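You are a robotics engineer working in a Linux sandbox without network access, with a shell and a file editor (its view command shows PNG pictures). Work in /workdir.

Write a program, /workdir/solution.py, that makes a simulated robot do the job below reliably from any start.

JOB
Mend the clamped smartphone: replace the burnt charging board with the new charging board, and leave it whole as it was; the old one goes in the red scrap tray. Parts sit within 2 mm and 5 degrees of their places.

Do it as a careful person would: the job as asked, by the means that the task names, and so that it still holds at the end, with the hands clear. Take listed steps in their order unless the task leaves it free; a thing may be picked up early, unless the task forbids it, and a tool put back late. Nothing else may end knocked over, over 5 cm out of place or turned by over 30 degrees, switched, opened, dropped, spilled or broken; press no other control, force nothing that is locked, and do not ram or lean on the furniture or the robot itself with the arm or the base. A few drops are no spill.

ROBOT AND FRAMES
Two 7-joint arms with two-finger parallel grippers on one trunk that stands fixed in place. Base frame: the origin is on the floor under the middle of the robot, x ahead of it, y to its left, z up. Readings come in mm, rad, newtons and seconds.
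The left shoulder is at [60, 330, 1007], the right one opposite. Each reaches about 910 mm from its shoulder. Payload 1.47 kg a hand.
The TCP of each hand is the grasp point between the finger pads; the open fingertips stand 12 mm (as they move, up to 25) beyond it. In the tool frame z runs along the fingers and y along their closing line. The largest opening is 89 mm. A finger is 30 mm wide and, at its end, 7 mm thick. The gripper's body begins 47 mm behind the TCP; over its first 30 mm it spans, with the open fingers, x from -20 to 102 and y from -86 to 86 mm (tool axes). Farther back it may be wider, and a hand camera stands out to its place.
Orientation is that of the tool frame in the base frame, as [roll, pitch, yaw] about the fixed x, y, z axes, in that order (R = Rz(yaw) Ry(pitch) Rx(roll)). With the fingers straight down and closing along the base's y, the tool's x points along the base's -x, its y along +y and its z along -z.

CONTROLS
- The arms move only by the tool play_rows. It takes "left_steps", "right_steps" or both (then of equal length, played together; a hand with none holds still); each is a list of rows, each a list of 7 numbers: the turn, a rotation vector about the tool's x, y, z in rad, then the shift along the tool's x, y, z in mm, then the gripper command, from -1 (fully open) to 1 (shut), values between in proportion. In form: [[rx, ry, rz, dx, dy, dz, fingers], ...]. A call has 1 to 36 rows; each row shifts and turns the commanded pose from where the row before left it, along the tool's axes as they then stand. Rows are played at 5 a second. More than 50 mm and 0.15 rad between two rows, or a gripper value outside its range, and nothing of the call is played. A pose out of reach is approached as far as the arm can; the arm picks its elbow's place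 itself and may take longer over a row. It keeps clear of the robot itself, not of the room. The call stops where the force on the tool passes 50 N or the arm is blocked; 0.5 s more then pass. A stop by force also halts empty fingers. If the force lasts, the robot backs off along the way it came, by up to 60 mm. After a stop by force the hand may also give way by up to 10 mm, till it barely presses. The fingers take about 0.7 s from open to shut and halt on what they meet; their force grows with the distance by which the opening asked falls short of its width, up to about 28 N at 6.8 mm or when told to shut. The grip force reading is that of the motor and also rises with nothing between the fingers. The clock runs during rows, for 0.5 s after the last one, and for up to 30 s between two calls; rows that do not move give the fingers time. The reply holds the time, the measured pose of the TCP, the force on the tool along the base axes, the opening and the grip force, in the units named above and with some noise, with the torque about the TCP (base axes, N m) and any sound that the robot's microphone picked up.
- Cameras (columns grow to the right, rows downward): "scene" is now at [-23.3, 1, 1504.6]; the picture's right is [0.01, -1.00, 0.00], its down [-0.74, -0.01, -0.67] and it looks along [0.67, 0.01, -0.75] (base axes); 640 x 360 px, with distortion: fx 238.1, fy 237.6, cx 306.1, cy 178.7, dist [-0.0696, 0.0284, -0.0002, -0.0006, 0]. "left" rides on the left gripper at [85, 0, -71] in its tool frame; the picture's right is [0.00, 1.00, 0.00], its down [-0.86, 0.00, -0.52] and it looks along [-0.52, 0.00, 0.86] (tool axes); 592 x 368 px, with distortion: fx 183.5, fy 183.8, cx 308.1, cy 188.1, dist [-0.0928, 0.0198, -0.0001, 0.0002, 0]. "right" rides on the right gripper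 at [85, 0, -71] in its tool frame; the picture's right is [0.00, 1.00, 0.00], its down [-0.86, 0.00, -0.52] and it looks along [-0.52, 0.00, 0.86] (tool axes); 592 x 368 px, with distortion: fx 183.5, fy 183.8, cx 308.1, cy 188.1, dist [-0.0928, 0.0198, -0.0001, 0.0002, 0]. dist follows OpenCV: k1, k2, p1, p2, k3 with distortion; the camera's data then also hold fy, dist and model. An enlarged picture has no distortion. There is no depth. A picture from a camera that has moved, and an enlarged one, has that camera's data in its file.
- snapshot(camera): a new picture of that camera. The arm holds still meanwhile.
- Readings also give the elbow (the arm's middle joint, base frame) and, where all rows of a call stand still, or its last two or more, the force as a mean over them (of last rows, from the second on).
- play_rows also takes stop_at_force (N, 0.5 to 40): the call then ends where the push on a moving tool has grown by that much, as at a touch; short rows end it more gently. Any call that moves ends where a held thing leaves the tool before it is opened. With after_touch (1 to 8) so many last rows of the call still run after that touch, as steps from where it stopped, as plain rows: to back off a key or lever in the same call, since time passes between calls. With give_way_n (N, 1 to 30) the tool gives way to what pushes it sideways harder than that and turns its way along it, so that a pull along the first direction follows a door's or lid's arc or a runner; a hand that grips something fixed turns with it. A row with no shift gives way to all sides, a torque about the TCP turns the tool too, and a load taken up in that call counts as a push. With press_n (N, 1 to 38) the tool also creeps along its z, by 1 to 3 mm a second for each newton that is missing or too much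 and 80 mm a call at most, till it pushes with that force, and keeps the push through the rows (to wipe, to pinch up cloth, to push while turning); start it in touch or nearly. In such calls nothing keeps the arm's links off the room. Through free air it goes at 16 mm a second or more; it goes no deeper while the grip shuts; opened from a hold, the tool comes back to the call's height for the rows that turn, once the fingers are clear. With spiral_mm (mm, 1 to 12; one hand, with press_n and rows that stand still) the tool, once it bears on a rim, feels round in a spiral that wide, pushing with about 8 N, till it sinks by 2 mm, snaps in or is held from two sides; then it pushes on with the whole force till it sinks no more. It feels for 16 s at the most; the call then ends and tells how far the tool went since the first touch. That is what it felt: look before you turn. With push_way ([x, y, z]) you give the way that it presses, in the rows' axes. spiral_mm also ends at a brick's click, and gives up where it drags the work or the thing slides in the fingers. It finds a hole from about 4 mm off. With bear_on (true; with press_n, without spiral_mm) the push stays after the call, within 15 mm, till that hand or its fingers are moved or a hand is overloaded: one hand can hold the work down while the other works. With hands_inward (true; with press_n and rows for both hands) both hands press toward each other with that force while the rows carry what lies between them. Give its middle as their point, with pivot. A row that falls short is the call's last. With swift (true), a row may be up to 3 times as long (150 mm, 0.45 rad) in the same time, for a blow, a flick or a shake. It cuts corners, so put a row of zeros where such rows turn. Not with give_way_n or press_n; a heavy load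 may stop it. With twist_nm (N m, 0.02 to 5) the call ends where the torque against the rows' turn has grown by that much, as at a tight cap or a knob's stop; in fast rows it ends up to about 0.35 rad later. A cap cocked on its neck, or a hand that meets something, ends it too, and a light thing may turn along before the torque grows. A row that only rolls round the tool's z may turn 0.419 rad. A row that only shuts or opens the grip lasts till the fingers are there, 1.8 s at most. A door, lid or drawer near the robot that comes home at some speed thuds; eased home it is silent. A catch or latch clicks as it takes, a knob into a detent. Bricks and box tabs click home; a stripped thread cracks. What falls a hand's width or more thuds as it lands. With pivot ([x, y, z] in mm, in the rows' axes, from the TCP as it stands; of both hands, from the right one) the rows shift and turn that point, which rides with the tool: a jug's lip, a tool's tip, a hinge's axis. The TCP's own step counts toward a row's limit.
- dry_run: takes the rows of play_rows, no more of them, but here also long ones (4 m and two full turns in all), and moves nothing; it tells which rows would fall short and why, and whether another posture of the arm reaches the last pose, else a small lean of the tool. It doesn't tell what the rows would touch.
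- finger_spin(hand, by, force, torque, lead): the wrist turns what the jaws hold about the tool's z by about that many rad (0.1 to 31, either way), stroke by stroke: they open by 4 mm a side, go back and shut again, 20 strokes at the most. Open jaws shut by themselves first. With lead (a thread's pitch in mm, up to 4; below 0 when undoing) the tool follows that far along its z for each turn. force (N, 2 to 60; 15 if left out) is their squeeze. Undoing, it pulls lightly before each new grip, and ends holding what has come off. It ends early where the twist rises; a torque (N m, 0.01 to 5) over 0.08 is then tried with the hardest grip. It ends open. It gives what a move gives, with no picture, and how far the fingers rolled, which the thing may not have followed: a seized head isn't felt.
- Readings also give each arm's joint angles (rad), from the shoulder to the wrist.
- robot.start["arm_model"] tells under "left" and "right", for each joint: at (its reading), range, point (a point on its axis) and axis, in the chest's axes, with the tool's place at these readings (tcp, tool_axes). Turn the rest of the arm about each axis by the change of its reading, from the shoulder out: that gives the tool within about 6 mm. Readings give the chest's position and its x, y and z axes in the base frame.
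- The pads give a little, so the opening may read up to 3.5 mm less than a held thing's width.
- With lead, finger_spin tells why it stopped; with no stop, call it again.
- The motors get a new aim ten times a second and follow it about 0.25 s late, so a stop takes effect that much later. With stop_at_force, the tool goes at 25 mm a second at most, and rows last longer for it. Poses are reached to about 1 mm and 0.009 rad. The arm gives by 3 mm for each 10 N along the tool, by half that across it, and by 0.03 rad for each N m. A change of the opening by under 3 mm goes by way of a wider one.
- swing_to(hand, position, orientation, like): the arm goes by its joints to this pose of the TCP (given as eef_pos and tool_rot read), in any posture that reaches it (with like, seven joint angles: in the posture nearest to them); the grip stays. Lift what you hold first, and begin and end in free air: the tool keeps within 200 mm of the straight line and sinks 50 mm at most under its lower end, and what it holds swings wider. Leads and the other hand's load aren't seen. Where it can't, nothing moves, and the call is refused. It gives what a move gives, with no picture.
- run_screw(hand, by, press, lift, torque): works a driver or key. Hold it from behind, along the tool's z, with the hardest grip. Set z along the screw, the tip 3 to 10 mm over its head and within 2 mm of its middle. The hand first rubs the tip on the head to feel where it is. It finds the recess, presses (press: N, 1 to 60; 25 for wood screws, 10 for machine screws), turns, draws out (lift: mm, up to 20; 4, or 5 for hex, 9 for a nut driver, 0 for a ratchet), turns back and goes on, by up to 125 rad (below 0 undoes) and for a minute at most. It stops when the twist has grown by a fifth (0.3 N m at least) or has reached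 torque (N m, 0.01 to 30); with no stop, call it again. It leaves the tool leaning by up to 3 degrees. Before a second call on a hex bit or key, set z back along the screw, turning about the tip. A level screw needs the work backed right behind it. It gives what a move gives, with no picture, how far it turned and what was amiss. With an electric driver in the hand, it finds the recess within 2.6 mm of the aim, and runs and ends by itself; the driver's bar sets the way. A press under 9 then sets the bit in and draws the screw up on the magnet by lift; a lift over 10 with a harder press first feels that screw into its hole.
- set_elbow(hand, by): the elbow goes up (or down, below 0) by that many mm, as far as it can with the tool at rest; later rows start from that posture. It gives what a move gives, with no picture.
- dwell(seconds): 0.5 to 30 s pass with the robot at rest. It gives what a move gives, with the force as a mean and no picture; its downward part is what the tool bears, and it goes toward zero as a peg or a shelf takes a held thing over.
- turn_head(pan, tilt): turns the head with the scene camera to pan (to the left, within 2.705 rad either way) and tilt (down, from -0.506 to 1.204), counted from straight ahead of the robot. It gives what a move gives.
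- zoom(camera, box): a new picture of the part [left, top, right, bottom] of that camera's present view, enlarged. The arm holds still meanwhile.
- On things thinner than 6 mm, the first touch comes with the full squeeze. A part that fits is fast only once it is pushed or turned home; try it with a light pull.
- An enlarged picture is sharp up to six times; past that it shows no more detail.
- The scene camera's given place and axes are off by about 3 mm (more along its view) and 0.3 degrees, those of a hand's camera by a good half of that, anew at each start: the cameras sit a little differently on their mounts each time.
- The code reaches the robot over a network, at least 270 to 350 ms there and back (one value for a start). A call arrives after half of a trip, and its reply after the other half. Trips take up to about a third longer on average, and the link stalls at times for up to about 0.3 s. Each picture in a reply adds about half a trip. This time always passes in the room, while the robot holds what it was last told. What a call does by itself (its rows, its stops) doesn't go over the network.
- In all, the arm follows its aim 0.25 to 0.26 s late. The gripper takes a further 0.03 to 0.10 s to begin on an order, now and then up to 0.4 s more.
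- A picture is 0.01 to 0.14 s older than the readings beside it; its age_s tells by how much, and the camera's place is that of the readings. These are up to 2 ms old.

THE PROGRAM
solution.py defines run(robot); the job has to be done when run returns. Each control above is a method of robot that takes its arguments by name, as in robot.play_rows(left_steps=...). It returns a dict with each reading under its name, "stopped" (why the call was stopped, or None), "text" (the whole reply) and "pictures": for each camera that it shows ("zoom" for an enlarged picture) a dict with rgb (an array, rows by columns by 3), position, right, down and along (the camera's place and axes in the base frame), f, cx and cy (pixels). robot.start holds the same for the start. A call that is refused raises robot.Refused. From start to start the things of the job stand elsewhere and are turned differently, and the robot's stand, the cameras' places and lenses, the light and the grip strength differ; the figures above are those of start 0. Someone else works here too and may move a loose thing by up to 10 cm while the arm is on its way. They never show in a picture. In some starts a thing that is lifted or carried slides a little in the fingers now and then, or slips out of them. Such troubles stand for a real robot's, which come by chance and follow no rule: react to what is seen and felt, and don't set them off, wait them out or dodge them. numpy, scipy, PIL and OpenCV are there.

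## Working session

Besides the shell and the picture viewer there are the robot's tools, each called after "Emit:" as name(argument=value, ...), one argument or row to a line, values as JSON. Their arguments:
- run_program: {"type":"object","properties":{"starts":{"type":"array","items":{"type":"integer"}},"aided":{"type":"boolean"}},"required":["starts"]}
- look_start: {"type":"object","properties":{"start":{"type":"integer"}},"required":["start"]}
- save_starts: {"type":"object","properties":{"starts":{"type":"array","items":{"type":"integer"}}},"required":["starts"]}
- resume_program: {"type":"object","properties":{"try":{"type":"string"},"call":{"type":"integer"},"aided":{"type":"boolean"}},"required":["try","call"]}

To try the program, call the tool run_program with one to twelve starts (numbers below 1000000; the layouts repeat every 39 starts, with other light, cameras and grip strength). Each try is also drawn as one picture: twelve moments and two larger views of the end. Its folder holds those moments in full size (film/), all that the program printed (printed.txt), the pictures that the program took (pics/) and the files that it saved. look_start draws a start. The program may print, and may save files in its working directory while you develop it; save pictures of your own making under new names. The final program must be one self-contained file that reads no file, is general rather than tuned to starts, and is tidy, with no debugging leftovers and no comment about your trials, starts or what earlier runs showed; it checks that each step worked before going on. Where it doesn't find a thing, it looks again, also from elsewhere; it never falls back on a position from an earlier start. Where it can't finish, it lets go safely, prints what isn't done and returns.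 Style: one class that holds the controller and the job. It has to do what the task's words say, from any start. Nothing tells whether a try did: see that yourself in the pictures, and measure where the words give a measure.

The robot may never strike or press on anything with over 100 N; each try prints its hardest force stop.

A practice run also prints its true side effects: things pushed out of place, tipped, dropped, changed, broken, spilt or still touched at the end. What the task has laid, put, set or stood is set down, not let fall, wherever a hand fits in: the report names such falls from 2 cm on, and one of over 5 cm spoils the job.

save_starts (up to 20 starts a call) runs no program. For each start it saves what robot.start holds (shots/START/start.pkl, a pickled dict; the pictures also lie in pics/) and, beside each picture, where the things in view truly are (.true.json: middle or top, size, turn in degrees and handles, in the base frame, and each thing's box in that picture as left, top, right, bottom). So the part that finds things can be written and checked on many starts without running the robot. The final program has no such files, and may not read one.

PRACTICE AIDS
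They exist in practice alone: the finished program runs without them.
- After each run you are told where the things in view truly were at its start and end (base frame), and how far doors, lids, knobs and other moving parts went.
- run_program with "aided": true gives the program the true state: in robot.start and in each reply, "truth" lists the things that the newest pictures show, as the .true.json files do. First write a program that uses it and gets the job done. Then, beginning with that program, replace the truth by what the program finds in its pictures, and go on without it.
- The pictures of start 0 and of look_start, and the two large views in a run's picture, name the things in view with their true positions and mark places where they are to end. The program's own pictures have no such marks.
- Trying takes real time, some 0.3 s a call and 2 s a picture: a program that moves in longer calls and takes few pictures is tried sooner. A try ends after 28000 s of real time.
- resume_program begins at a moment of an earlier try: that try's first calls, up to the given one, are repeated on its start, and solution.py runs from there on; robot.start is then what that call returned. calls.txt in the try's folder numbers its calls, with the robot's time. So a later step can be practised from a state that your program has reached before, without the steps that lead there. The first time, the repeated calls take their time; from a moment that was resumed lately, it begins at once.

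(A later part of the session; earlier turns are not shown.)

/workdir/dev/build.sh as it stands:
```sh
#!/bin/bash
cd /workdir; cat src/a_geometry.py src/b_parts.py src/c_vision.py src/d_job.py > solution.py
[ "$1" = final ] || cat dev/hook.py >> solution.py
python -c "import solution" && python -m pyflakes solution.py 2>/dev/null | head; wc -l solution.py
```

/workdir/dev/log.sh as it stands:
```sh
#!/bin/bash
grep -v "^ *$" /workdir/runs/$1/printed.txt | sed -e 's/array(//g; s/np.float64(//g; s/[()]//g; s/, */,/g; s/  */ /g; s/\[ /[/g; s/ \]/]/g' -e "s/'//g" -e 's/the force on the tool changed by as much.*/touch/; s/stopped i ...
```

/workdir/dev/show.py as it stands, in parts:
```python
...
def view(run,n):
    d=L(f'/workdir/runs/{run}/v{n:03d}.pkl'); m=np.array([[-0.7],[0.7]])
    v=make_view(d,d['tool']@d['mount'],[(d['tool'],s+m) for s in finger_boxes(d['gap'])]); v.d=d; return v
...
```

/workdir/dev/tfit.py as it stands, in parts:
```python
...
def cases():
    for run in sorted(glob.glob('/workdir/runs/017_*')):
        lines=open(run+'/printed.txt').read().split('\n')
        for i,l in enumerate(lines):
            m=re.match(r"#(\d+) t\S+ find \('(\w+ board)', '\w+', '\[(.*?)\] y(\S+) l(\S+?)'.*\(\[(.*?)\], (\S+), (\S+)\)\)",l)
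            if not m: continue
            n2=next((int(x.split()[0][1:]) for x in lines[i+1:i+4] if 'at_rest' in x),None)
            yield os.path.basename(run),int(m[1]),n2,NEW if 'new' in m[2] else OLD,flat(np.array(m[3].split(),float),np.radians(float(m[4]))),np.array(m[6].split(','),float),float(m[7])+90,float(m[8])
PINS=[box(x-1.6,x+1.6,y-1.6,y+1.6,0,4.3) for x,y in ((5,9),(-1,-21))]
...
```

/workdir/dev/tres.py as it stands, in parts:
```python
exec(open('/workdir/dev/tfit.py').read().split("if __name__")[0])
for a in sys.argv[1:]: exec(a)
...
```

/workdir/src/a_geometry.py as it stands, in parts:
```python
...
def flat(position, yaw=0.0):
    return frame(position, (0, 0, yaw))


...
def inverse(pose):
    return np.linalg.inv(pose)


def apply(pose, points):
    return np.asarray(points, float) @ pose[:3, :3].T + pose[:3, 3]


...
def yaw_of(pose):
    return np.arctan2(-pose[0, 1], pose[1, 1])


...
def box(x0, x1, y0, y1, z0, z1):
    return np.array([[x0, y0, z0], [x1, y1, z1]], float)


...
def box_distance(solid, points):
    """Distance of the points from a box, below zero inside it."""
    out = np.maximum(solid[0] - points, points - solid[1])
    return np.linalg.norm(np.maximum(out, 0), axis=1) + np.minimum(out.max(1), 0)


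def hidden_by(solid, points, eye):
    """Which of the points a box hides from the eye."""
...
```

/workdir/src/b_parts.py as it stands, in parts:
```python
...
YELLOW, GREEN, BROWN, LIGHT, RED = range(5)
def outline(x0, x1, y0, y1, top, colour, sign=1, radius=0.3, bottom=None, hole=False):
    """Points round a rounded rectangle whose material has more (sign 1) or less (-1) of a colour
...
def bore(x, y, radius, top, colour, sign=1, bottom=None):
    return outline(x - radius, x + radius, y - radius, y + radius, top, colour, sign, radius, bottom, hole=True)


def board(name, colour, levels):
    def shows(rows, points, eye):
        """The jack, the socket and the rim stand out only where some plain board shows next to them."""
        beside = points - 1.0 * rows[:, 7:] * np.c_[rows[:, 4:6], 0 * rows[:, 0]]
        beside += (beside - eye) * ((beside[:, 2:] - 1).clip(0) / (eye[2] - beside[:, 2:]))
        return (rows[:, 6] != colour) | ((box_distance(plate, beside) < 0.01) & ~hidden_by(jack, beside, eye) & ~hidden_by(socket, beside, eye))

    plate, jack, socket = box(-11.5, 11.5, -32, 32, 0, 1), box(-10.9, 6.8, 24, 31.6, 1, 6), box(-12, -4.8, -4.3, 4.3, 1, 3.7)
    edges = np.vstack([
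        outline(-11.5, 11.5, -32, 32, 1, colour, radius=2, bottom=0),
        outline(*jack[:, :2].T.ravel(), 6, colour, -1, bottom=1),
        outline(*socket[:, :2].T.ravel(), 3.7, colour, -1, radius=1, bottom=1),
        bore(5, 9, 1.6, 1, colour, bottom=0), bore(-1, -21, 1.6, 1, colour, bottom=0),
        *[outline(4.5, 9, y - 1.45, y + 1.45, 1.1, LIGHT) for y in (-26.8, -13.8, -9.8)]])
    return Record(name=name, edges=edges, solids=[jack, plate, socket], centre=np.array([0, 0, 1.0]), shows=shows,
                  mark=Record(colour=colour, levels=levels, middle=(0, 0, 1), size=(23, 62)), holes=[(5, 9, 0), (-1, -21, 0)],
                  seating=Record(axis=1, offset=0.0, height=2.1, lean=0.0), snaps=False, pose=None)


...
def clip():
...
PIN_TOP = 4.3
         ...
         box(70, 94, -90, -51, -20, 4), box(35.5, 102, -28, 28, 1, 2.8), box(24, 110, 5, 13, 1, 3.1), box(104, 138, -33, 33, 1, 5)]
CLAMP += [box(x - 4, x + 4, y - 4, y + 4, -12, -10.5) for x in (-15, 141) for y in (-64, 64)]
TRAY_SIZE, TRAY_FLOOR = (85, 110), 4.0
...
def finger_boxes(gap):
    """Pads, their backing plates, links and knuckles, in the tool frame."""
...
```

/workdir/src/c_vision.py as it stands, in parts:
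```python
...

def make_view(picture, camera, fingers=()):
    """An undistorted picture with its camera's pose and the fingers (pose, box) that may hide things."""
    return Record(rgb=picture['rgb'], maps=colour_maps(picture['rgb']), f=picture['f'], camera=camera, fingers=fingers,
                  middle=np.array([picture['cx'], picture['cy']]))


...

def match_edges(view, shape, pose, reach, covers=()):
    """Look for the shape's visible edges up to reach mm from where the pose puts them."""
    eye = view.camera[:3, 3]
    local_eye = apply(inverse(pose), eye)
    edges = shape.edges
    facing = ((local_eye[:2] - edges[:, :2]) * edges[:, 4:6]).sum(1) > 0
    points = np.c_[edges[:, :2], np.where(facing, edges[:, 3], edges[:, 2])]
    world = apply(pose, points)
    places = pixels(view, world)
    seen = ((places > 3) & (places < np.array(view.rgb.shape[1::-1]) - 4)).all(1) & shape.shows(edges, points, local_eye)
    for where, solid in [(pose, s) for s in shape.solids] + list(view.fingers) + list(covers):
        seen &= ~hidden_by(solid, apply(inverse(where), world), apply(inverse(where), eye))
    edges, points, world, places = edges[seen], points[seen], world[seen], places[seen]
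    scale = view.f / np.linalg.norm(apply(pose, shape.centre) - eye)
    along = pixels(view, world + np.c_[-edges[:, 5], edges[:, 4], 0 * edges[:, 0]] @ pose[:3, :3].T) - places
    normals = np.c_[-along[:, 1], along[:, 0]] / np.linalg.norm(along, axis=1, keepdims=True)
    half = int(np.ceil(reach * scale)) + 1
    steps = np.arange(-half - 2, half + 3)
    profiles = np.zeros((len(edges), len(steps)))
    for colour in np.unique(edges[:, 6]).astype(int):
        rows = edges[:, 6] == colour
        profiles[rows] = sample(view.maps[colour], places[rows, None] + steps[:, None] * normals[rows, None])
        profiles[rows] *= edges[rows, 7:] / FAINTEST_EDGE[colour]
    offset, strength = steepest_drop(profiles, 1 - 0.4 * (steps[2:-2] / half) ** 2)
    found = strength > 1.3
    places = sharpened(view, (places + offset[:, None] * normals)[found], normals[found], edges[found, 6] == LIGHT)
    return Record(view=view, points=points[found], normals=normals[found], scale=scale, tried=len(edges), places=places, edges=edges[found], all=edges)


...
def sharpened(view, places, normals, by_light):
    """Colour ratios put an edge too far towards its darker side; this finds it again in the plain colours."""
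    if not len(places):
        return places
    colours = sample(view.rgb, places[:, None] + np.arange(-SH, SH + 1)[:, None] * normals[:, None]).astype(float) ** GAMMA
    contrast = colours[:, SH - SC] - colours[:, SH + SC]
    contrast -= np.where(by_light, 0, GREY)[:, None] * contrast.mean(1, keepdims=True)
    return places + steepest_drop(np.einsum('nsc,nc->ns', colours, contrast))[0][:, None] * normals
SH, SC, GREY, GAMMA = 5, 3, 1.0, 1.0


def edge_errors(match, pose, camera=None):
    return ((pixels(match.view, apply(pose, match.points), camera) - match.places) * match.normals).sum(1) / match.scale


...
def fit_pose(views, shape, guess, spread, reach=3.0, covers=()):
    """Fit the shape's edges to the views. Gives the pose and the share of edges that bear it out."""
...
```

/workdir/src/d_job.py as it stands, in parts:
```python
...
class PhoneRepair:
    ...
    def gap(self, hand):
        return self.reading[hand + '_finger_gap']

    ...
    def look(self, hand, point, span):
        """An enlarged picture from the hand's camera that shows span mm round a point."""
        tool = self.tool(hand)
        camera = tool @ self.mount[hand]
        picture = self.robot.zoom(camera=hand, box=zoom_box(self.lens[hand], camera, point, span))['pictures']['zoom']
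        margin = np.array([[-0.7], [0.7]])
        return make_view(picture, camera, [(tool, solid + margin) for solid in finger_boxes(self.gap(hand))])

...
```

```bash
cd /workdir && python - <<'E'
s=open('src/b_parts.py').read()
s=s.replace("box(-11.5, 11.5, -32, 32, 0, 1), box(-10.9, 6.8, 24, 31.6, 1, 6), box(-12, -4.8, -4.3, 4.3, 1, 3.7)","box(-11.45, 11.45, -31.9, 31.9, 0, 1), box(-11, 7, 23.8, 31.7, 1, 6), box(-12, -4.8, -4.3, 4.3, 1, 3.7)")
s=s.replace("outline(-11.5, 11.5, -32, 32, 1, colour, radius=2, bottom=0)","outline(*plate[:, :2].T.ravel(), 1, colour, radius=2, bottom=0)")
s=s.replace("bore(5, 9, 1.6, 1, colour, bottom=0), bore(-1, -21, 1.6, 1, colour, bottom=0)","bore(5, 9, 1.85, 1, colour, bottom=0), bore(-1, -21, 1.85, 1, colour, bottom=0)")
s=s.replace("outline(4.5, 9, y - 1.45, y + 1.45, 1.1, LIGHT)","outline(5, 9, y - 1.3, y + 1.3, 1.1, LIGHT)")
open('src/b_parts.py','w').write(s)
E
python dev/tres.py; python dev/tfit.py | tail -12; python - <<'E'
exec(open('/workdir/dev/tfit.py').read().split("if __name__")[0])
for run,n,n2,part,g,mid,yaw,tilt in cases():
    if tilt or part is OLD: continue
    for k in (n,n2):
        v=view(run,k); g=flat((*g[:2,3],v.d['phone'][2,3]-(0 if mid[2]>760 else 20)),yaw_of(g))
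        f=fit_pose([v],part,g,[8,8,.01,1e-4,1e-4,.25],2.5); m=f.matches[0]; e=apply(inverse(f.pose),v.camera[:3,3])
        s=(abs(m.edges[:,2]-3.7)<.1)&(m.edges[:,4]>.9)
        if s.any(): print('%.2f %.2f'%((e[0]+4.8)/e[2],-np.median(edge_errors(m,f.pose)[s])),end=' | ')
E
```

```text
hole    | new seat   0.13 ±0.24 100% | new bench -0.05 ±0.10 100% | bur seat   1.14 ±0.63  13% | bur bench -0.09 ±0.12 100%
jack +x | new seat  -0.03 ±0.11 100% | new bench -0.09 ±0.12 100% | bur seat  -0.00 ±0.14  99% | bur bench  0.19 ±0.25 100%
jack -y | new seat   0.11 ±0.13  99% | new bench  0.07 ±0.13 100% | bur seat   0.03 ±0.10  99% | bur bench  0.06 ±0.13 100%
pad  +x | new seat   0.14 ±0.34 100% | new bench  0.11 ±0.18  91% | bur seat   0.16 ±0.36 100% | bur bench  0.37 ±0.21  79%
pad  +y | new seat   0.00 ±0.12 100% | new bench -0.02 ±0.14 100% | bur seat  -0.16 ±0.32 100% | bur bench -0.06 ±0.18  79%
pad  -x | new seat  -0.13 ±0.30 100% | new bench  0.03 ±0.16  93% | bur seat  -0.23 ±0.20 100% | bur bench -0.31 ±0.27  79%
pad  -y | new seat  -0.04 ±0.13 100% | new bench  0.04 ±0.14  86% | bur seat   0.01 ±0.12 100% | bur bench  0.04 ±0.15  77%
rim  +x | new seat   0.01 ±0.10 100% | new bench -0.06 ±0.07 100% | bur seat   0.02 ±0.12 100% | bur bench -0.08 ±0.13 100%
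rim  +y | new seat   0.07 ±0.12 100% | new bench  0.03 ±0.15 100% | bur seat   0.16 ±0.16 100% | bur bench -0.10 ±0.51 100%
rim  -x | new seat   0.22 ±0.31  99% | new bench -0.13 ±0.09  99% | bur seat   0.15 ±0.35 100% | bur bench -0.15 ±0.13  99%
rim  -y | new seat  -0.11 ±0.05 100% | new bench -0.14 ±0.17 100% | bur seat  -0.02 ±0.09 100% | bur bench -0.04 ±0.11 100%
sock +x | new seat  -0.07 ±0.47 100% | new bench -0.16 ±0.53 100% | bur seat  -0.07 ±0.17 100% | bur bench -0.09 ±0.11  97%
sock +y | new seat   0.08 ±0.23 100% | new bench  0.15 ±0.27 100% | bur seat   0.06 ±0.07 100% | bur bench  0.05 ±0.05 100%
sock -y | new seat   0.04 ±0.05  95% | new bench  0.05 ±0.05  94% | bur seat  -0.16 ±0.07  92% | bur bench -0.16 ±0.06 100%
start2 92 bur 0.0 | 0.82 [-1.42 -1.89  3.18] 2.1 | 0.64 [-0.63 -0.31  0.27] 1.0
start2 111 bur 19.0 | 0.82 [ 0.02 -1.59  1.  ] 20.5 | 0.68 [ 0.3  -0.51 -0.38] 19.1
start2 137 new 9.0 | 0.84 [ 0.32 -0.47 -0.32] 8.0 | 0.80 [ 0.15 -0.42 -0.54] 9.1
start2 155 new 0.0 | 0.96 [-0.2   0.88  1.44] 1.0 | 0.90 [0.22 0.19 0.02] 0.7
start2 183 new 0.0 | 0.93 [-0.64  0.8   1.54] 1.3 | 0.83 [-0.12  0.07  0.07] 0.2
start4 87 bur 0.0 | 0.83 [-0.95 -1.03  2.44] 1.4 | 0.83 [-0.47 -0.16  0.71] 0.9
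start4 113 new 13.0 | 0.75 [0.27 0.12 1.6 ] 11.8 | 0.64 [ 0.43 -0.4   0.44] 12.2
start4 141 new 14.0 | 0.74 [ 0.3  -0.06  0.17] 12.9 | 0.74 [ 0.2  -0.35 -0.22] 13.7
start4 166 new 0.0 | 0.96 [ 0.21 -0.03  0.44] 1.1 | 0.92 [ 0.03 -0.14  0.69] 0.4
start6 96 bur 0.0 | 0.89 [-0.72 -1.18  2.65] 1.5 | 0.76 [-0.19 -0.02  0.65] 1.1
start6 118 new 9.0 | 0.92 [-0.11  0.1   0.14] 8.9 | 0.91 [-0.03 -0.16 -0.31] 8.4
[-0.23  0.02  1.06  0.89 -0.01 -0.05  0.21  0.81] [0.59 0.83 1.19 0.06 0.3  0.33 0.4  0.08]
-0.27 0.05 | 0.74 -1.27 | -0.23 0.11 | 0.66 -0.97 | -0.25 0.18 | 0.65 -1.01 | -0.24 0.22 | 0.76 -1.36 | -0.25 0.14 | 0.75 -0.99 | -0.24 0.20 | 0.75 -0.89 | -0.26 0.14 | 0.76 -1.20 | -0.25 0.19 | 0.74 -1.11 | -0.50 0.00 | 0.73 -0.50 | -0.23 0.05 | 0.75 -1.31 | -0.25 0.01 | 0.70 -1.17 | -0.25 0.03 | 0.76 -1.31 | 
```

```bash
cd /workdir && python - <<'E'
def edit(path,*pairs):
    s=open(path).read()
    for a,b in pairs:
        assert s.count(a)==1,(s.count(a),a)
        s=s.replace(a,b)
    open(path,'w').write(s)
s=open('src/b_parts.py').read()
a=s.index("    def shows("); b=s.index("    plate, jack, socket =")
edit('src/b_parts.py',(s[a:b],''),
 ("        outline(*socket[:, :2].T.ravel(), 3.7, colour, -1, radius=1, bottom=1),\n",""),
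 (" shows=shows,",""),
 ("CLAMP += [box(x - 4","PINS = [box(x - 1.6, x + 1.6, y - 1.6, y + 1.6, 0, PIN_TOP) for x, y in ((5, 9), (-1, -21), (19, 9), (19, -21))]\nCLAMP += [box(x - 4"))
edit('src/c_vision.py',
 (" & shape.shows(edges, points, local_eye)\n","\n    seen &= next_to_plate(shape, points, local_eye)\n"),
 ("def match_edges(",'''def next_to_plate(shape, points, eye):
    """A board's edges stand out only where its plain plate shows next to them."""
    if len(shape.solids) < 2:
        return True
    jack, plate, socket = shape.solids
    beside = points - shape.edges[:, 7:] * np.c_[shape.edges[:, 4:6], np.zeros(len(points))]
    beside += (beside - eye) * (beside[:, 2:] - 1).clip(0) / (eye[2] - beside[:, 2:])
    return (shape.edges[:, 6] == LIGHT) | (box_distance(plate, beside) < 0.01) & ~hidden_by(jack, beside, eye) & ~hidden_by(socket, beside, eye)


def match_edges('''),
 ("np.arange(-SH, SH + 1)[:, None] * normals[:, None]).astype(float) ** GAMMA","np.arange(-5, 6)[:, None] * normals[:, None]).astype(float)"),
 ("colours[:, SH - SC] - colours[:, SH + SC]","colours[:, 2] - colours[:, -3]"),
 ("np.where(by_light, 0, GREY)[:, None]","~by_light[:, None]"),
 ("SH, SC, GREY, GAMMA = 5, 3, 1.0, 1.0\n",""),
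 (", edges=edges[found], all=edges)",")"),
 ("def make_view(picture, camera, fingers=()):\n    \"\"\"An undistorted picture with its camera's pose and the fingers (pose, box) that may hide things.\"\"\"","def make_view(picture, camera, covers=()):\n    \"\"\"An undistorted picture with its camera's pose and the things (pose, box) that may hide others.\"\"\""),
 ("fingers=fingers","covers=covers"),("list(view.fingers)","list(view.covers)"))
edit('src/d_job.py',
 ("        return make_view(picture, camera, [(tool, solid + margin) for solid in finger_boxes(self.gap(hand))])",
  "        covers = [(tool, solid + margin) for solid in finger_boxes(self.gap(hand))] + [(self.phone, pin) for pin in PINS]\n        return make_view(picture, camera, covers)"))
E
cat > dev/edit.py <<'E'
def edit(path,*pairs):
    s=open(path).read()
    for a,b in pairs:
        assert s.count(a)==1,(s.count(a),a)
        s=s.replace(a,b)
    open(path,'w').write(s)
def between(path,a,b):
    s=open(path).read(); i=s.index(a); return s[i:s.index(b,i)]
E
python dev/tfit.py x=1; dev/build.sh
```

```text
[-0.22  0.01  0.91  0.9  -0.02 -0.06  0.17  0.84] [0.66 0.89 1.42 0.06 0.3  0.34 0.4  0.09]
1136 solution.py
```

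Emit:
run_program(
  starts=[1,3,5,7,8,10,12,13],
  aided=true,
)

```text
start 1: the program ran to its end; ended at 364 s after 188 calls; force stops 0; side effects: none; picture: runs/018_start1/film.png
truly, at the start (base frame, mm): new charging board middle [586.0, -126.0, 743.0], turned 72.0 degrees; steel flex clip middle [632.0, -1.0, 764.0], turned -90.0 degrees; black ringer module middle [629.0, -29.0, 764.0], turned -90.0 degrees; burnt charging board middle [620.0, -10.0, 763.0], turned -90.0 degrees; scrap top [670.0, 260.0, 744.0], turned -90.0 degrees; board rest middle [650.0, -200.0, 744.0], turned -90.0 degrees
truly, at the end (base frame, mm): new charging board middle [620.0, -9.0, 763.0], turned -90.0 degrees; steel flex clip middle [632.0, -1.0, 764.0], turned -90.0 degrees; black ringer module middle [629.0, -29.0, 764.0], turned -90.0 degrees; burnt charging board middle [666.0, 252.0, 747.0], turned -91.0 degrees; scrap top [670.0, 260.0, 744.0], turned -90.0 degrees; battery drawer middle [689.0, 542.0, 1017.0], slid to -0.0 (shut 0.0, open 115.0); sim tray drawer middle [689.0, 542.0, 955.0], slid to 0.0 (shut 0.0, open 115.0); lens drawer middle [689.0, 542.0, 893.0], slid to 0.0 (shut 0.0, open 115.0); sub board drawer middle [689.0, 642.0, 1017.0], slid to 0.0 (shut 0.0, open 115.0); motor drawer middle [689.0, 642.0, 955.0], slid to -0.0 (shut 0.0, open 115.0); white lead middle [610.0, -546.0, 742.0]; shield drawer middle [689.0, 642.0, 893.0], slid to -0.0 (shut 0.0, open 115.0); red scrap tray middle [670.0, 260.0, 750.0], turned -90.0 degrees; board rest middle [650.0, -200.0, 744.0], turned -90.0 degrees
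truly, parts that move: battery drawer slides from 0 (shut) to 115 (open) mm: -0 at the start, -0 to -0 on the way, -0 at the end; sim tray drawer slides from 0 (shut) to 115 (open) mm: 0 at the start, 0 to 0 on the way, 0 at the end; lens drawer slides from 0 (shut) to 115 (open) mm: 0 at the start, 0 to 0 on the way, 0 at the end; sub board drawer slides from 0 (shut) to 115 (open) mm: 0 at the start, 0 to 0 on the way, 0 at the end; motor drawer slides from 0 (shut) to 115 (open) mm: -0 at the start, -0 to -0 on the way, -0 at the end; shield drawer slides from 0 (shut) to 115 (open) mm: -0 at the start, -0 to -0 on the way, -0 at the end; top spares cabinet drawer slides from 0 (shut) to 445 (open) mm: 0 at the start, 0 to 0 on the way, 0 at the end
186 t357.9 check_seated ([629.0, -29.0, 764.0], -90.0, 0) [0.98]
Done: refit the ringer

start 3: the program ran to its end; ended at 478 s after 229 calls; force stops 0; side effects: none; picture: runs/018_start3/film.png
truly, at the start (base frame, mm): new charging board middle [577.0, -111.0, 743.0], turned 59.0 degrees; steel flex clip middle [682.0, -101.0, 764.0], turned -90.0 degrees; black ringer module middle [679.0, -129.0, 764.0], turned -90.0 degrees; burnt charging board middle [670.0, -110.0, 763.0], turned -90.0 degrees; scrap top [720.0, 160.0, 744.0], turned -90.0 degrees; board rest middle [700.0, -300.0, 744.0], turned -90.0 degrees; battery drawer middle [739.0, 442.0, 1017.0], slid to -0.0 (shut 0.0, open 115.0); red scrap tray middle [720.0, 160.0, 750.0], turned -90.0 degrees; sim tray drawer middle [739.0, 442.0, 955.0], slid to 0.0 (shut 0.0, open 115.0); lens drawer middle [739.0, 442.0, 893.0], slid to 0.0 (shut 0.0, open 115.0)
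truly, at the end (base frame, mm): new charging board middle [670.0, -110.0, 763.0], turned -90.0 degrees; steel flex clip middle [682.0, -101.0, 764.0], turned -90.0 degrees; black ringer module middle [679.0, -129.0, 764.0], turned -90.0 degrees; burnt charging board middle [721.0, 165.0, 747.0], turned 90.0 degrees; scrap top [720.0, 160.0, 744.0], turned -90.0 degrees; battery drawer middle [739.0, 442.0, 1017.0], slid to -0.0 (shut 0.0, open 115.0); sim tray drawer middle [739.0, 442.0, 955.0], slid to 0.0 (shut 0.0, open 115.0); sub board drawer middle [739.0, 542.0, 1017.0], slid to 0.0 (shut 0.0, open 115.0); lens drawer middle [739.0, 442.0, 893.0], slid to 0.0 (shut 0.0, open 115.0); motor drawer middle [739.0, 542.0, 955.0], slid to -0.0 (shut 0.0, open 115.0); shield drawer middle [739.0, 542.0, 893.0], slid to -0.0 (shut 0.0, open 115.0); board rest middle [700.0, -300.0, 744.0], turned -90.0 degrees
truly, parts that move: battery drawer slides from 0 (shut) to 115 (open) mm: -0 at the start, -0 to -0 on the way, -0 at the end; sim tray drawer slides from 0 (shut) to 115 (open) mm: 0 at the start, 0 to 0 on the way, 0 at the end; lens drawer slides from 0 (shut) to 115 (open) mm: 0 at the start, 0 to 0 on the way, 0 at the end; sub board drawer slides from 0 (shut) to 115 (open) mm: 0 at the start, 0 to 0 on the way, 0 at the end; motor drawer slides from 0 (shut) to 115 (open) mm: -0 at the start, -0 to -0 on the way, -0 at the end; shield drawer slides from 0 (shut) to 115 (open) mm: -0 at the start, -0 to -0 on the way, -0 at the end
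27 t472.6 check_seated ([679.0, -129.0, 764.0], -90.0, 0) [0.92]
Done: refit the ringer

start 5: the program ran to its end; ended at 659 s after 374 calls; force stops 0; side effects: none; picture: runs/018_start5/film.png
truly, at the start (base frame, mm): new charging board middle [565.0, -206.0, 743.0], turned 81.0 degrees; steel flex clip middle [632.0, -51.0, 764.0], turned -90.0 degrees; black ringer module middle [629.0, -79.0, 764.0], turned -90.0 degrees; burnt charging board middle [620.0, -60.0, 763.0], turned -90.0 degrees; scrap top [670.0, 210.0, 744.0], turned -90.0 degrees; red scrap tray middle [670.0, 210.0, 750.0], turned -90.0 degrees; board rest middle [650.0, -250.0, 744.0], turned -90.0 degrees; battery drawer middle [689.0, 492.0, 1017.0], slid to -0.0 (shut 0.0, open 115.0); sim tray drawer middle [689.0, 492.0, 955.0], slid to 0.0 (shut 0.0, open 115.0)
truly, at the end (base frame, mm): new charging board middle [620.0, -59.0, 763.0], turned -90.0 degrees; steel flex clip middle [632.0, -51.0, 764.0], turned -90.0 degrees; black ringer module middle [583.0, -109.0, 747.0], turned -103.0 degrees; burnt charging board middle [656.0, 206.0, 747.0], turned -90.0 degrees; scrap top [670.0, 210.0, 744.0], turned -90.0 degrees; battery drawer middle [689.0, 492.0, 1017.0], slid to -0.0 (shut 0.0, open 115.0); sim tray drawer middle [689.0, 492.0, 955.0], slid to 0.0 (shut 0.0, open 115.0); lens drawer middle [689.0, 492.0, 893.0], slid to 0.0 (shut 0.0, open 115.0); motor drawer middle [689.0, 592.0, 955.0], slid to -0.0 (shut 0.0, open 115.0); shield drawer middle [689.0, 592.0, 893.0], slid to -0.0 (shut 0.0, open 115.0); board rest middle [650.0, -250.0, 744.0], turned -90.0 degrees; white lead middle [610.0, -596.0, 742.0]
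truly, parts that move: battery drawer slides from 0 (shut) to 115 (open) mm: -0 at the start, -0 to -0 on the way, -0 at the end; sim tray drawer slides from 0 (shut) to 115 (open) mm: 0 at the start, 0 to 0 on the way, 0 at the end; lens drawer slides from 0 (shut) to 115 (open) mm: 0 at the start, 0 to 0 on the way, 0 at the end; motor drawer slides from 0 (shut) to 115 (open) mm: -0 at the start, -0 to -0 on the way, -0 at the end; shield drawer slides from 0 (shut) to 115 (open) mm: -0 at the start, -0 to -0 on the way, -0 at the end; top spares cabinet drawer slides from 0 (shut) to 445 (open) mm: 0 at the start, 0 to 0 on the way, 0 at the end
ger is not to be seen
Stopping: no success with the ringer. Not done: refit the ringer.

start 7: the program ran to its end; ended at 473 s after 237 calls; force stops 0; side effects: none; picture: runs/018_start7/film.png
truly, at the start (base frame, mm): new charging board middle [572.0, -216.0, 743.0], turned -170.0 degrees; steel flex clip middle [632.0, -51.0, 764.0], turned -90.0 degrees; black ringer module middle [629.0, -79.0, 764.0], turned -90.0 degrees; burnt charging board middle [620.0, -60.0, 763.0], turned -90.0 degrees; scrap top [670.0, 210.0, 744.0], turned -90.0 degrees; board rest middle [650.0, -250.0, 744.0], turned -90.0 degrees; red scrap tray middle [670.0, 210.0, 750.0], turned -90.0 degrees; phone leaflet middle [863.0, -74.0, 882.0], turned -91.0 degrees; white wide plug middle [713.0, -540.0, 744.0], turned -90.0 degrees; battery drawer middle [689.0, 492.0, 1017.0], slid to -0.0 (shut 0.0, open 115.0); white lead middle [610.0, -596.0, 742.0]; sim tray drawer middle [689.0, 492.0, 955.0], slid to 0.0 (shut 0.0, open 115.0); lens drawer middle [689.0, 492.0, 893.0], slid to 0.0 (shut 0.0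, open 115.0)
truly, at the end (base frame, mm): new charging board middle [620.0, -60.0, 763.0], turned -90.0 degrees; steel flex clip middle [632.0, -51.0, 764.0], turned -90.0 degrees; black ringer module middle [629.0, -79.0, 764.0], turned -90.0 degrees; burnt charging board middle [662.0, 203.0, 747.0], turned -90.0 degrees; scrap top [670.0, 210.0, 744.0], turned -90.0 degrees; battery drawer middle [689.0, 492.0, 1017.0], slid to -0.0 (shut 0.0, open 115.0); sim tray drawer middle [689.0, 492.0, 955.0], slid to 0.0 (shut 0.0, open 115.0); lens drawer middle [689.0, 492.0, 893.0], slid to 0.0 (shut 0.0, open 115.0); motor drawer middle [689.0, 592.0, 955.0], slid to -0.0 (shut 0.0, open 115.0); shield drawer middle [689.0, 592.0, 893.0], slid to -0.0 (shut 0.0, open 115.0); board rest middle [650.0, -250.0, 744.0], turned -90.0 degrees; white lead middle [610.0, -596.0, 742.0]
truly, parts that move: battery drawer slides from 0 (shut) to 115 (open) mm: -0 at the start, -0 to -0 on the way, -0 at the end; sim tray drawer slides from 0 (shut) to 115 (open) mm: 0 at the start, 0 to 0 on the way, 0 at the end; lens drawer slides from 0 (shut) to 115 (open) mm: 0 at the start, 0 to 0 on the way, 0 at the end; motor drawer slides from 0 (shut) to 115 (open) mm: -0 at the start, -0 to -0 on the way, -0 at the end; shield drawer slides from 0 (shut) to 115 (open) mm: -0 at the start, -0 to -0 on the way, -0 at the end; top spares cabinet drawer slides from 0 (shut) to 445 (open) mm: 0 at the start, 0 to 0 on the way, 0 at the end
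235 t467.0 check_seated ([629.0, -79.0, 764.0], -90.0, 0) [0.97]
Done: refit the ringer

start 8: the program ran to its end; ended at 496 s after 244 calls; force stops 0; side effects: none; picture: runs/018_start8/film.png
truly, at the start (base frame, mm): new charging board middle [740.0, -225.0, 743.0], turned -123.0 degrees; steel flex clip middle [632.0, -51.0, 764.0], turned -90.0 degrees; black ringer module middle [629.0, -79.0, 764.0], turned -90.0 degrees; burnt charging board middle [620.0, -60.0, 763.0], turned -90.0 degrees; scrap top [670.0, 210.0, 744.0], turned -90.0 degrees; board rest middle [650.0, -250.0, 744.0], turned -90.0 degrees
truly, at the end (base frame, mm): new charging board middle [620.0, -61.0, 763.0], turned -90.0 degrees; steel flex clip middle [632.0, -51.0, 764.0], turned -90.0 degrees; black ringer module middle [629.0, -79.0, 764.0], turned -90.0 degrees; burnt charging board middle [662.0, 212.0, 747.0], turned -90.0 degrees; scrap top [670.0, 210.0, 744.0], turned -90.0 degrees; battery drawer middle [689.0, 492.0, 1017.0], slid to -0.0 (shut 0.0, open 115.0); sim tray drawer middle [689.0, 492.0, 955.0], slid to 0.0 (shut 0.0, open 115.0); lens drawer middle [689.0, 492.0, 893.0], slid to 0.0 (shut 0.0, open 115.0); sub board drawer middle [689.0, 592.0, 1017.0], slid to 0.0 (shut 0.0, open 115.0); motor drawer middle [689.0, 592.0, 955.0], slid to -0.0 (shut 0.0, open 115.0); shield drawer middle [689.0, 592.0, 893.0], slid to -0.0 (shut 0.0, open 115.0); board rest middle [650.0, -250.0, 744.0], turned -90.0 degrees; white lead middle [610.0, -596.0, 742.0]
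truly, parts that move: battery drawer slides from 0 (shut) to 115 (open) mm: -0 at the start, -0 to -0 on the way, -0 at the end; sim tray drawer slides from 0 (shut) to 115 (open) mm: 0 at the start, 0 to 0 on the way, 0 at the end; lens drawer slides from 0 (shut) to 115 (open) mm: 0 at the start, 0 to 0 on the way, 0 at the end; sub board drawer slides from 0 (shut) to 115 (open) mm: 0 at the start, 0 to 0 on the way, 0 at the end; motor drawer slides from 0 (shut) to 115 (open) mm: -0 at the start, -0 to -0 on the way, -0 at the end; shield drawer slides from 0 (shut) to 115 (open) mm: -0 at the start, -0 to -0 on the way, -0 at the end; top spares cabinet drawer slides from 0 (shut) to 445 (open) mm: 0 at the start, 0 to 0 on the way, 0 at the end
242 t486.5 check_seated ([629.0, -79.0, 764.0], -90.0, 0) [0.95]
Done: refit the ringer

start 10: the program ran to its end; ended at 365 s after 186 calls; force stops 0; side effects: none; picture: runs/018_start10/film.png
truly, at the start (base frame, mm): new charging board middle [570.0, -155.0, 743.0], turned 100.0 degrees; steel flex clip middle [632.0, -51.0, 764.0], turned -90.0 degrees; black ringer module middle [629.0, -79.0, 764.0], turned -90.0 degrees; burnt charging board middle [620.0, -60.0, 763.0], turned -90.0 degrees; scrap top [670.0, 210.0, 744.0], turned -90.0 degrees; board rest middle [650.0, -250.0, 744.0], turned -90.0 degrees; red scrap tray middle [670.0, 210.0, 750.0], turned -90.0 degrees; battery drawer middle [689.0, 492.0, 1017.0], slid to -0.0 (shut 0.0, open 115.0); sim tray drawer middle [689.0, 492.0, 955.0], slid to 0.0 (shut 0.0, open 115.0); lens drawer middle [689.0, 492.0, 893.0], slid to 0.0 (shut 0.0, open 115.0)
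truly, at the end (base frame, mm): new charging board middle [620.0, -60.0, 763.0], turned -90.0 degrees; steel flex clip middle [632.0, -51.0, 764.0], turned -90.0 degrees; black ringer module middle [629.0, -79.0, 764.0], turned -90.0 degrees; burnt charging board middle [671.0, 210.0, 747.0], turned -90.0 degrees; scrap top [670.0, 210.0, 744.0], turned -90.0 degrees; battery drawer middle [689.0, 492.0, 1017.0], slid to -0.0 (shut 0.0, open 115.0); sim tray drawer middle [689.0, 492.0, 955.0], slid to 0.0 (shut 0.0, open 115.0); lens drawer middle [689.0, 492.0, 893.0], slid to 0.0 (shut 0.0, open 115.0); sub board drawer middle [689.0, 592.0, 1017.0], slid to 0.0 (shut 0.0, open 115.0); motor drawer middle [689.0, 592.0, 955.0], slid to -0.0 (shut 0.0, open 115.0); shield drawer middle [689.0, 592.0, 893.0], slid to -0.0 (shut 0.0, open 115.0); board rest middle [650.0, -250.0, 744.0], turned -90.0 degrees; white lead middle [610.0, -596.0, 742.0]
truly, parts that move: battery drawer slides from 0 (shut) to 115 (open) mm: -0 at the start, -0 to -0 on the way, -0 at the end; sim tray drawer slides from 0 (shut) to 115 (open) mm: 0 at the start, 0 to 0 on the way, 0 at the end; lens drawer slides from 0 (shut) to 115 (open) mm: 0 at the start, 0 to 0 on the way, 0 at the end; sub board drawer slides from 0 (shut) to 115 (open) mm: 0 at the start, 0 to 0 on the way, 0 at the end; motor drawer slides from 0 (shut) to 115 (open) mm: -0 at the start, -0 to -0 on the way, -0 at the end; shield drawer slides from 0 (shut) to 115 (open) mm: -0 at the start, -0 to -0 on the way, -0 at the end; top spares cabinet drawer slides from 0 (shut) to 445 (open) mm: 0 at the start, 0 to 0 on the way, 0 at the end
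184 t359.3 check_seated ([629.0, -79.0, 764.0], -90.0, 0) [0.95]
Done: refit the ringer

start 12: the program ran to its end; ended at 400 s after 204 calls; force stops 0; side effects: none; picture: runs/018_start12/film.png
truly, at the start (base frame, mm): new charging board middle [563.0, -212.0, 743.0], turned 34.0 degrees; steel flex clip middle [632.0, -51.0, 764.0], turned -90.0 degrees; black ringer module middle [629.0, -79.0, 764.0], turned -90.0 degrees; burnt charging board middle [620.0, -60.0, 763.0], turned -90.0 degrees; scrap top [670.0, 210.0, 744.0], turned -90.0 degrees; board rest middle [650.0, -250.0, 744.0], turned -90.0 degrees; red scrap tray middle [670.0, 210.0, 750.0], turned -90.0 degrees; battery drawer middle [689.0, 492.0, 1017.0], slid to -0.0 (shut 0.0, open 115.0); sim tray drawer middle [689.0, 492.0, 955.0], slid to 0.0 (shut 0.0, open 115.0); lens drawer middle [689.0, 492.0, 893.0], slid to 0.0 (shut 0.0, open 115.0); white lead middle [610.0, -596.0, 742.0]; white wide plug middle [713.0, -540.0, 744.0], turned -90.0 degrees
truly, at the end (base frame, mm): new charging board middle [620.0, -60.0, 763.0], turned -90.0 degrees; steel flex clip middle [632.0, -51.0, 764.0], turned -90.0 degrees; black ringer module middle [629.0, -79.0, 764.0], turned -90.0 degrees; burnt charging board middle [666.0, 206.0, 747.0], turned -90.0 degrees; scrap top [670.0, 210.0, 744.0], turned -90.0 degrees; battery drawer middle [689.0, 492.0, 1017.0], slid to -0.0 (shut 0.0, open 115.0); sim tray drawer middle [689.0, 492.0, 955.0], slid to 0.0 (shut 0.0, open 115.0); lens drawer middle [689.0, 492.0, 893.0], slid to 0.0 (shut 0.0, open 115.0); sub board drawer middle [689.0, 592.0, 1017.0], slid to 0.0 (shut 0.0, open 115.0); motor drawer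 middle [689.0, 592.0, 955.0], slid to -0.0 (shut 0.0, open 115.0); shield drawer middle [689.0, 592.0, 893.0], slid to -0.0 (shut 0.0, open 115.0); board rest middle [650.0, -250.0, 744.0], turned -90.0 degrees; white lead middle [610.0, -596.0, 742.0]
truly, parts that move: battery drawer slides from 0 (shut) to 115 (open) mm: -0 at the start, -0 to -0 on the way, -0 at the end; sim tray drawer slides from 0 (shut) to 115 (open) mm: 0 at the start, 0 to 0 on the way, 0 at the end; lens drawer slides from 0 (shut) to 115 (open) mm: 0 at the start, 0 to 0 on the way, 0 at the end; sub board drawer slides from 0 (shut) to 115 (open) mm: 0 at the start, 0 to 0 on the way, 0 at the end; motor drawer slides from 0 (shut) to 115 (open) mm: -0 at the start, -0 to -0 on the way, -0 at the end; shield drawer slides from 0 (shut) to 115 (open) mm: -0 at the start, -0 to -0 on the way, -0 at the end; top spares cabinet drawer slides from 0 (shut) to 445 (open) mm: 0 at the start, 0 to 0 on the way, 0 at the end
202 t393.6 check_seated ([629.0, -79.0, 764.0], -90.0, 0) [0.95]
Done: refit the ringer

start 13: the program ran to its end; ended at 400 s after 204 calls; force stops 0; side effects: none; picture: runs/018_start13/film.png
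truly, at the start (base frame, mm): new charging board middle [606.0, -175.0, 743.0], turned -92.0 degrees; steel flex clip middle [682.0, -101.0, 764.0], turned -90.0 degrees; black ringer module middle [679.0, -129.0, 764.0], turned -90.0 degrees; burnt charging board middle [670.0, -110.0, 763.0], turned -90.0 degrees; scrap top [720.0, 160.0, 744.0], turned -90.0 degrees; red scrap tray middle [720.0, 160.0, 750.0], turned -90.0 degrees; board rest middle [700.0, -300.0, 744.0], turned -90.0 degrees; battery drawer middle [739.0, 442.0, 1017.0], slid to -0.0 (shut 0.0, open 115.0); sim tray drawer middle [739.0, 442.0, 955.0], slid to 0.0 (shut 0.0, open 115.0)
truly, at the end (base frame, mm): new charging board middle [670.0, -110.0, 763.0], turned -90.0 degrees; steel flex clip middle [682.0, -101.0, 764.0], turned -90.0 degrees; black ringer module middle [679.0, -129.0, 764.0], turned -90.0 degrees; burnt charging board middle [722.0, 161.0, 747.0], turned 90.0 degrees; scrap top [720.0, 160.0, 744.0], turned -90.0 degrees; battery drawer middle [739.0, 442.0, 1017.0], slid to -0.0 (shut 0.0, open 115.0); sim tray drawer middle [739.0, 442.0, 955.0], slid to 0.0 (shut 0.0, open 115.0); sub board drawer middle [739.0, 542.0, 1017.0], slid to 0.0 (shut 0.0, open 115.0); lens drawer middle [739.0, 442.0, 893.0], slid to 0.0 (shut 0.0, open 115.0); motor drawer middle [739.0, 542.0, 955.0], slid to -0.0 (shut 0.0, open 115.0); shield drawer middle [739.0, 542.0, 893.0], slid to -0.0 (shut 0.0, open 115.0)
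truly, parts that move: battery drawer slides from 0 (shut) to 115 (open) mm: -0 at the start, -0 to -0 on the way, -0 at the end; sim tray drawer slides from 0 (shut) to 115 (open) mm: 0 at the start, 0 to 0 on the way, 0 at the end; lens drawer slides from 0 (shut) to 115 (open) mm: 0 at the start, 0 to 0 on the way, 0 at the end; sub board drawer slides from 0 (shut) to 115 (open) mm: 0 at the start, 0 to 0 on the way, 0 at the end; motor drawer slides from 0 (shut) to 115 (open) mm: -0 at the start, -0 to -0 on the way, -0 at the end; shield drawer slides from 0 (shut) to 115 (open) mm: -0 at the start, -0 to -0 on the way, -0 at the end
02 t394.4 check_seated ([679.0, -129.0, 764.0], -90.0, 0) [0.96]
Done: refit the ringer
```

```bash
cd /workdir && for s in 1 3 5 7 8 10 12 13; do echo == $s; dev/log.sh 018_start$s 130 | grep -n -E "Setback|Stopping|keeps" | head -6; done; dev/log.sh 018_start5 230 | grep -n -B3 -A4 -m2 "Setback"
```

```text
== 1
== 3
54:Setback: the right hand did not arrive: row 5 right hand: the held thing left the tool; the commanded pose is now the measured one
91:Setback: the right hand did not arrive: row 4 right hand: the held thing left the tool; the commanded pose is now the measured one
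92:Setback: the ringer is not properly between the fingers
== 5
71:Setback: the right hand did not arrive: row 5 right hand: the held thing left the tool; the commanded pose is now the measured one
91:Setback: the right hand did not arrive: row 5 right hand: the held thing left the tool; the commanded pose is now the measured one
102:Setback: the right hand did not arrive: row 6 right hand: the held thing left the tool; the commanded pose is now the measured one
106:Setback: the ringer is not to be seen
109:Setback: the ringer is not to be seen
112:Setback: the ringer is not to be seen
== 7
45:Setback: the right hand did not arrive: row 16 right hand: the held thing left the tool; the commanded pose is now the measured on
65:Setback: the right hand did not arrive: row 5 right hand: the held thing left the tool; the commanded pose is now the measured one
100:Setback: the right hand did not arrive: row 6 right hand: the held thing left the tool; the commanded pose is now the measured one
== 8
44:Setback: the new board is not properly between the fingers
54:Setback: the right hand did not arrive: row 12 right hand: the held thing left the tool; the commanded pose is now the measured on
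60:Setback: the new board is no longer where it was
95:Setback: the right hand did not arrive: row 5 right hand: the held thing left the tool; the commanded pose is now the measured one
== 10
== 12
== 13
68-#208 t402.3 ease False,miss,[0.24,0.66,0.4] 
69-#210 t406.3 pick 32.1,off,[0. ,-0.66,-0.4],[0.34,0.517,0.072,1.939,-0.051,0.691,-1.133] [0.99,0.99,0.96,0.98]
70- #212 t409.9 [row 5 right hand: the held thing left the tool; the commanded pose is now the measured one]
71:Setback: the right hand did not arrive: row 5 right hand: the held thing left the tool; the commanded pose is now the measured one
72- let go at [-1.6 0.58 12.55] y0.2 l0.3 F [0.1,0.5,0.3] gap 25.3 snap True
73-#216 t415.3 at_rest [571.43 -68.79 741.28] y17.3 l15.7,->,[571.43 -68.79 741.28] y17.3 l15.7 
74-#216 t415.3 find ringer,right,[571.43 -68.79 741.28] y17.3 l15.7,[584.47,-84.55,748.76],[584.0,-85.0,748.0],-73.0,16 [0.18,0.95,0.82,0.81,0.82]
75-#216 t415.3 plan_grip False,1,0.0,81,[574.47 -85.74 770.33] y-162.7 l15.7,437 
--
88-#249 t479.9 ease False,miss,[-0.21,0.71,-0.4] 
89-#251 t483.8 pick 32.0,off,[0. ,-0.72,0.4],[0.363,0.511,0.051,1.946,-0.04,0.686,-1.147] [0.99,0.99,0.98,0.98]
90- #253 t488.0 [row 5 right hand: the held thing left the tool; the commanded pose is now the measured one]
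91:Setback: the right hand did not arrive: row 5 right hand: the held thing left the tool; the commanded pose is now the measured one
92- let go at [0.48 -2.1 13.34] y0.2 l0.1 F [-0.6,0.3,-0.9] gap 26.3 snap True
93-#257 t493.4 at_rest [574.82 -79.18 741.42] y2.8 l17.0,->,[574.82 -79.18 741.42] y2.8 l17.0 
94-#257 t493.4 find ringer,right,[574.82 -79.18 741.42] y2.8 l17.0,[583.29,-98.14,748.],[583.0,-99.0,747.0],-87.0,16 [0.29,0.97,0.83,0.81,0.82]
95-#257 t493.4 plan_grip False,1,0.0,81,[572.62 -98.13 769.28] y-177.2 l17.0,426 
```

```bash
cd /workdir && for s in 3 5 7 8; do dev/log.sh 018_start$s 200 | grep -A4 "^Setback" | grep -E "^#.* find|raised" | head -4| sed "s/^/$s /"; done; dev/log.sh 018_start8 230 | sed -n '36,46p;56,62p';  dev/log.sh 018_start3 230 | sed -n '89,95p'
```

```text
3 #148 t314.6 find new board,right,[579.89 -98.19 739.93] y162.6 l0.0,[580.15,-98.27,742.93],[580.0,-98.0,743.0],72.0,0 [0.08,0.91,0.45,0.9]
3 #213 t448.9 find ringer,right,[670.29 -109.62 759.93] y-0.3 l0.0,[679.19,-129.17,763.58],[679.0,-129.0,764.0],-90.0,0 [0.0,0.81,0.53,0.73,0.46,0.97,0.97]
5 #216 t415.3 find ringer,right,[571.43 -68.79 741.28] y17.3 l15.7,[584.47,-84.55,748.76],[584.0,-85.0,748.0],-73.0,16 [0.18,0.95,0.82,0.81,0.82]
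5 #257 t493.4 find ringer,right,[574.82 -79.18 741.42] y2.8 l17.0,[583.29,-98.14,748.],[583.0,-99.0,747.0],-87.0,16 [0.29,0.97,0.83,0.81,0.82]
5 #283 find raised [0.18] None
5 #283 pick raised [0.18] None
7 #130 t263.8 find new board,right,[581.93 -66.3 740.01] y2.7 l0.0,[581.66,-66.31,743.01],[582.0,-66.0,743.0],-87.0,0 [0.23,0.83,0.52,0.82]
7 #160 t328.8 find new board,right,[558.33 -18.94 740.01] y-12.8 l0.0,[558.06,-18.88,743.01],[558.0,-19.0,743.0],-103.0,0 [0.16,0.52,0.99,1.0]
7 #214 t431.3 find ringer,right,[546.91 -91.75 739.01] y0.4 l0.0,[556.04,-111.19,742.66],[556.0,-111.0,742.0],-90.0,0 [0.84,0.99]
8 #142 t283.8 find new board,right,[737.16 -228.79 740.01] y-32.7 l0.0,[736.93,-228.64,743.01],[737.0,-229.0,743.0],-123.0,0 [0.64,0.54,0.99,1.0]
8 #155 t312.5 find new board,right,[628.26 -138.64 752.85] y-17.4 l9.0,[628.17,-139. ,755.84],[630.0,-143.0,750.0],-105.0,11 [0.2,0.35,0.38,0.41,0.72]
8 #159 t324.9 find new board,right,[630.65 -142.39 746.54] y-14.5 l11.2,[630.37,-142.91,749.49],[630.0,-143.0,750.0],-105.0,11 [1.0]
8 #227 t454.8 find ringer,right,[541.61 -121.51 739.01] y90.2 l0.0,[561.08,-112.45,742.66],[561.0,-113.0,742.0],0.0,0 [0.03,0.98,0.81,0.81,0.81,0.98]
Done: put the burnt board in the scrap tray
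#128 t256.1 at_rest [740.28 -225.18 740.24] y-32.3 l0.6,->,[740.39 -225.3 740.01] y-32.5 l0.0 [0.99]
#128 t256.1 find new board,right,[740.39 -225.3 740.01] y-32.5 l0.0,[740.16,-225.15,743.01],[740.0,-225.0,743.0],-123.0,0 [0.15,0.56,0.99,0.99]
#128 t256.1 plan_grip True,1,0.0,54,[753.62 -200.82 767.35] y-32.5 l0.0,630 
#132 t264.3 at_rest [739.33 -224.33 741.9] y-31.8 l1.7,->,[739.33 -224.33 741.9] y-31.8 l1.7 
#133 t267.4 ease False,miss,[0.94,0.23,-1.28] 
#136 t272.4 ease False,miss,[-0.06,0.58,-0.28] 
#137 pick raised [0.15,0.56,0.99,0.99,0.75] [753.1 -199.5 771.2] y-32.0 l1.4,2.0
Setback: the new board is not properly between the fingers
 let go at [119.83 -163.84 -16.26] y-32.1 l1.3 F [0.4,0.1,2.1] gap 2.0 snap False
#142 t283.8 at_rest [737.13 -228.77 740.07] y-32.5 l0.6,->,[737.16 -228.79 740.01] y-32.7 l0.0 [1.0]
#155 t312.5 at_rest [628.26 -138.64 752.85] y-17.4 l9.0,->,[628.26 -138.64 752.85] y-17.4 l9.0 
#155 t312.5 find new board,right,[628.26 -138.64 752.85] y-17.4 l9.0,[628.17,-139. ,755.84],[630.0,-143.0,750.0],-105.0,11 [0.2,0.35,0.38,0.41,0.72]
#155 t312.5 plan_grip False,1,0.1,41,[634.82 -115.53 784.61] y162.6 l13.4,561 
#157 pick raised [0.2,0.35,0.38,0.41,0.72,0.06] [635.9 -118.2 803.] y162.7 l13.5,13.6
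Setback: the new board is no longer where it was
#159 t324.9 at_rest [630.65 -142.39 746.54] y-14.5 l11.2,->,[630.65 -142.39 746.54] y-14.5 l11.2 
#159 t324.9 find new board,right,[630.65 -142.39 746.54] y-14.5 l11.2,[630.37,-142.91,749.49],[630.0,-143.0,750.0],-105.0,11 [1.0]
 #203 t430.2 [heard: snap,row 4 right hand: the held thing left the tool; the commanded pose is now the measured one]
#203 ease raised [] [679.2 -131.4 791.6] y89.4 l0.3,28.9
Setback: the right hand did not arrive: row 4 right hand: the held thing left the tool; the commanded pose is now the measured one
Setback: the ringer is not properly between the fingers
 let go at [-79.08 -61.35 13.6] y89.9 l0.3 F [-0.4,0.1,-0.7] gap 26.6 snap True
#213 t448.9 at_rest [670.36 -109.73 759.66] y-0.4 l0.4,->,[670.29 -109.62 759.93] y-0.3 l0.0 [0.97]
#213 t448.9 find ringer,right,[670.29 -109.62 759.93] y-0.3 l0.0,[679.19,-129.17,763.58],[679.0,-129.0,764.0],-90.0,0 [0.0,0.81,0.53,0.73,0.46,0.97,0.97]
```

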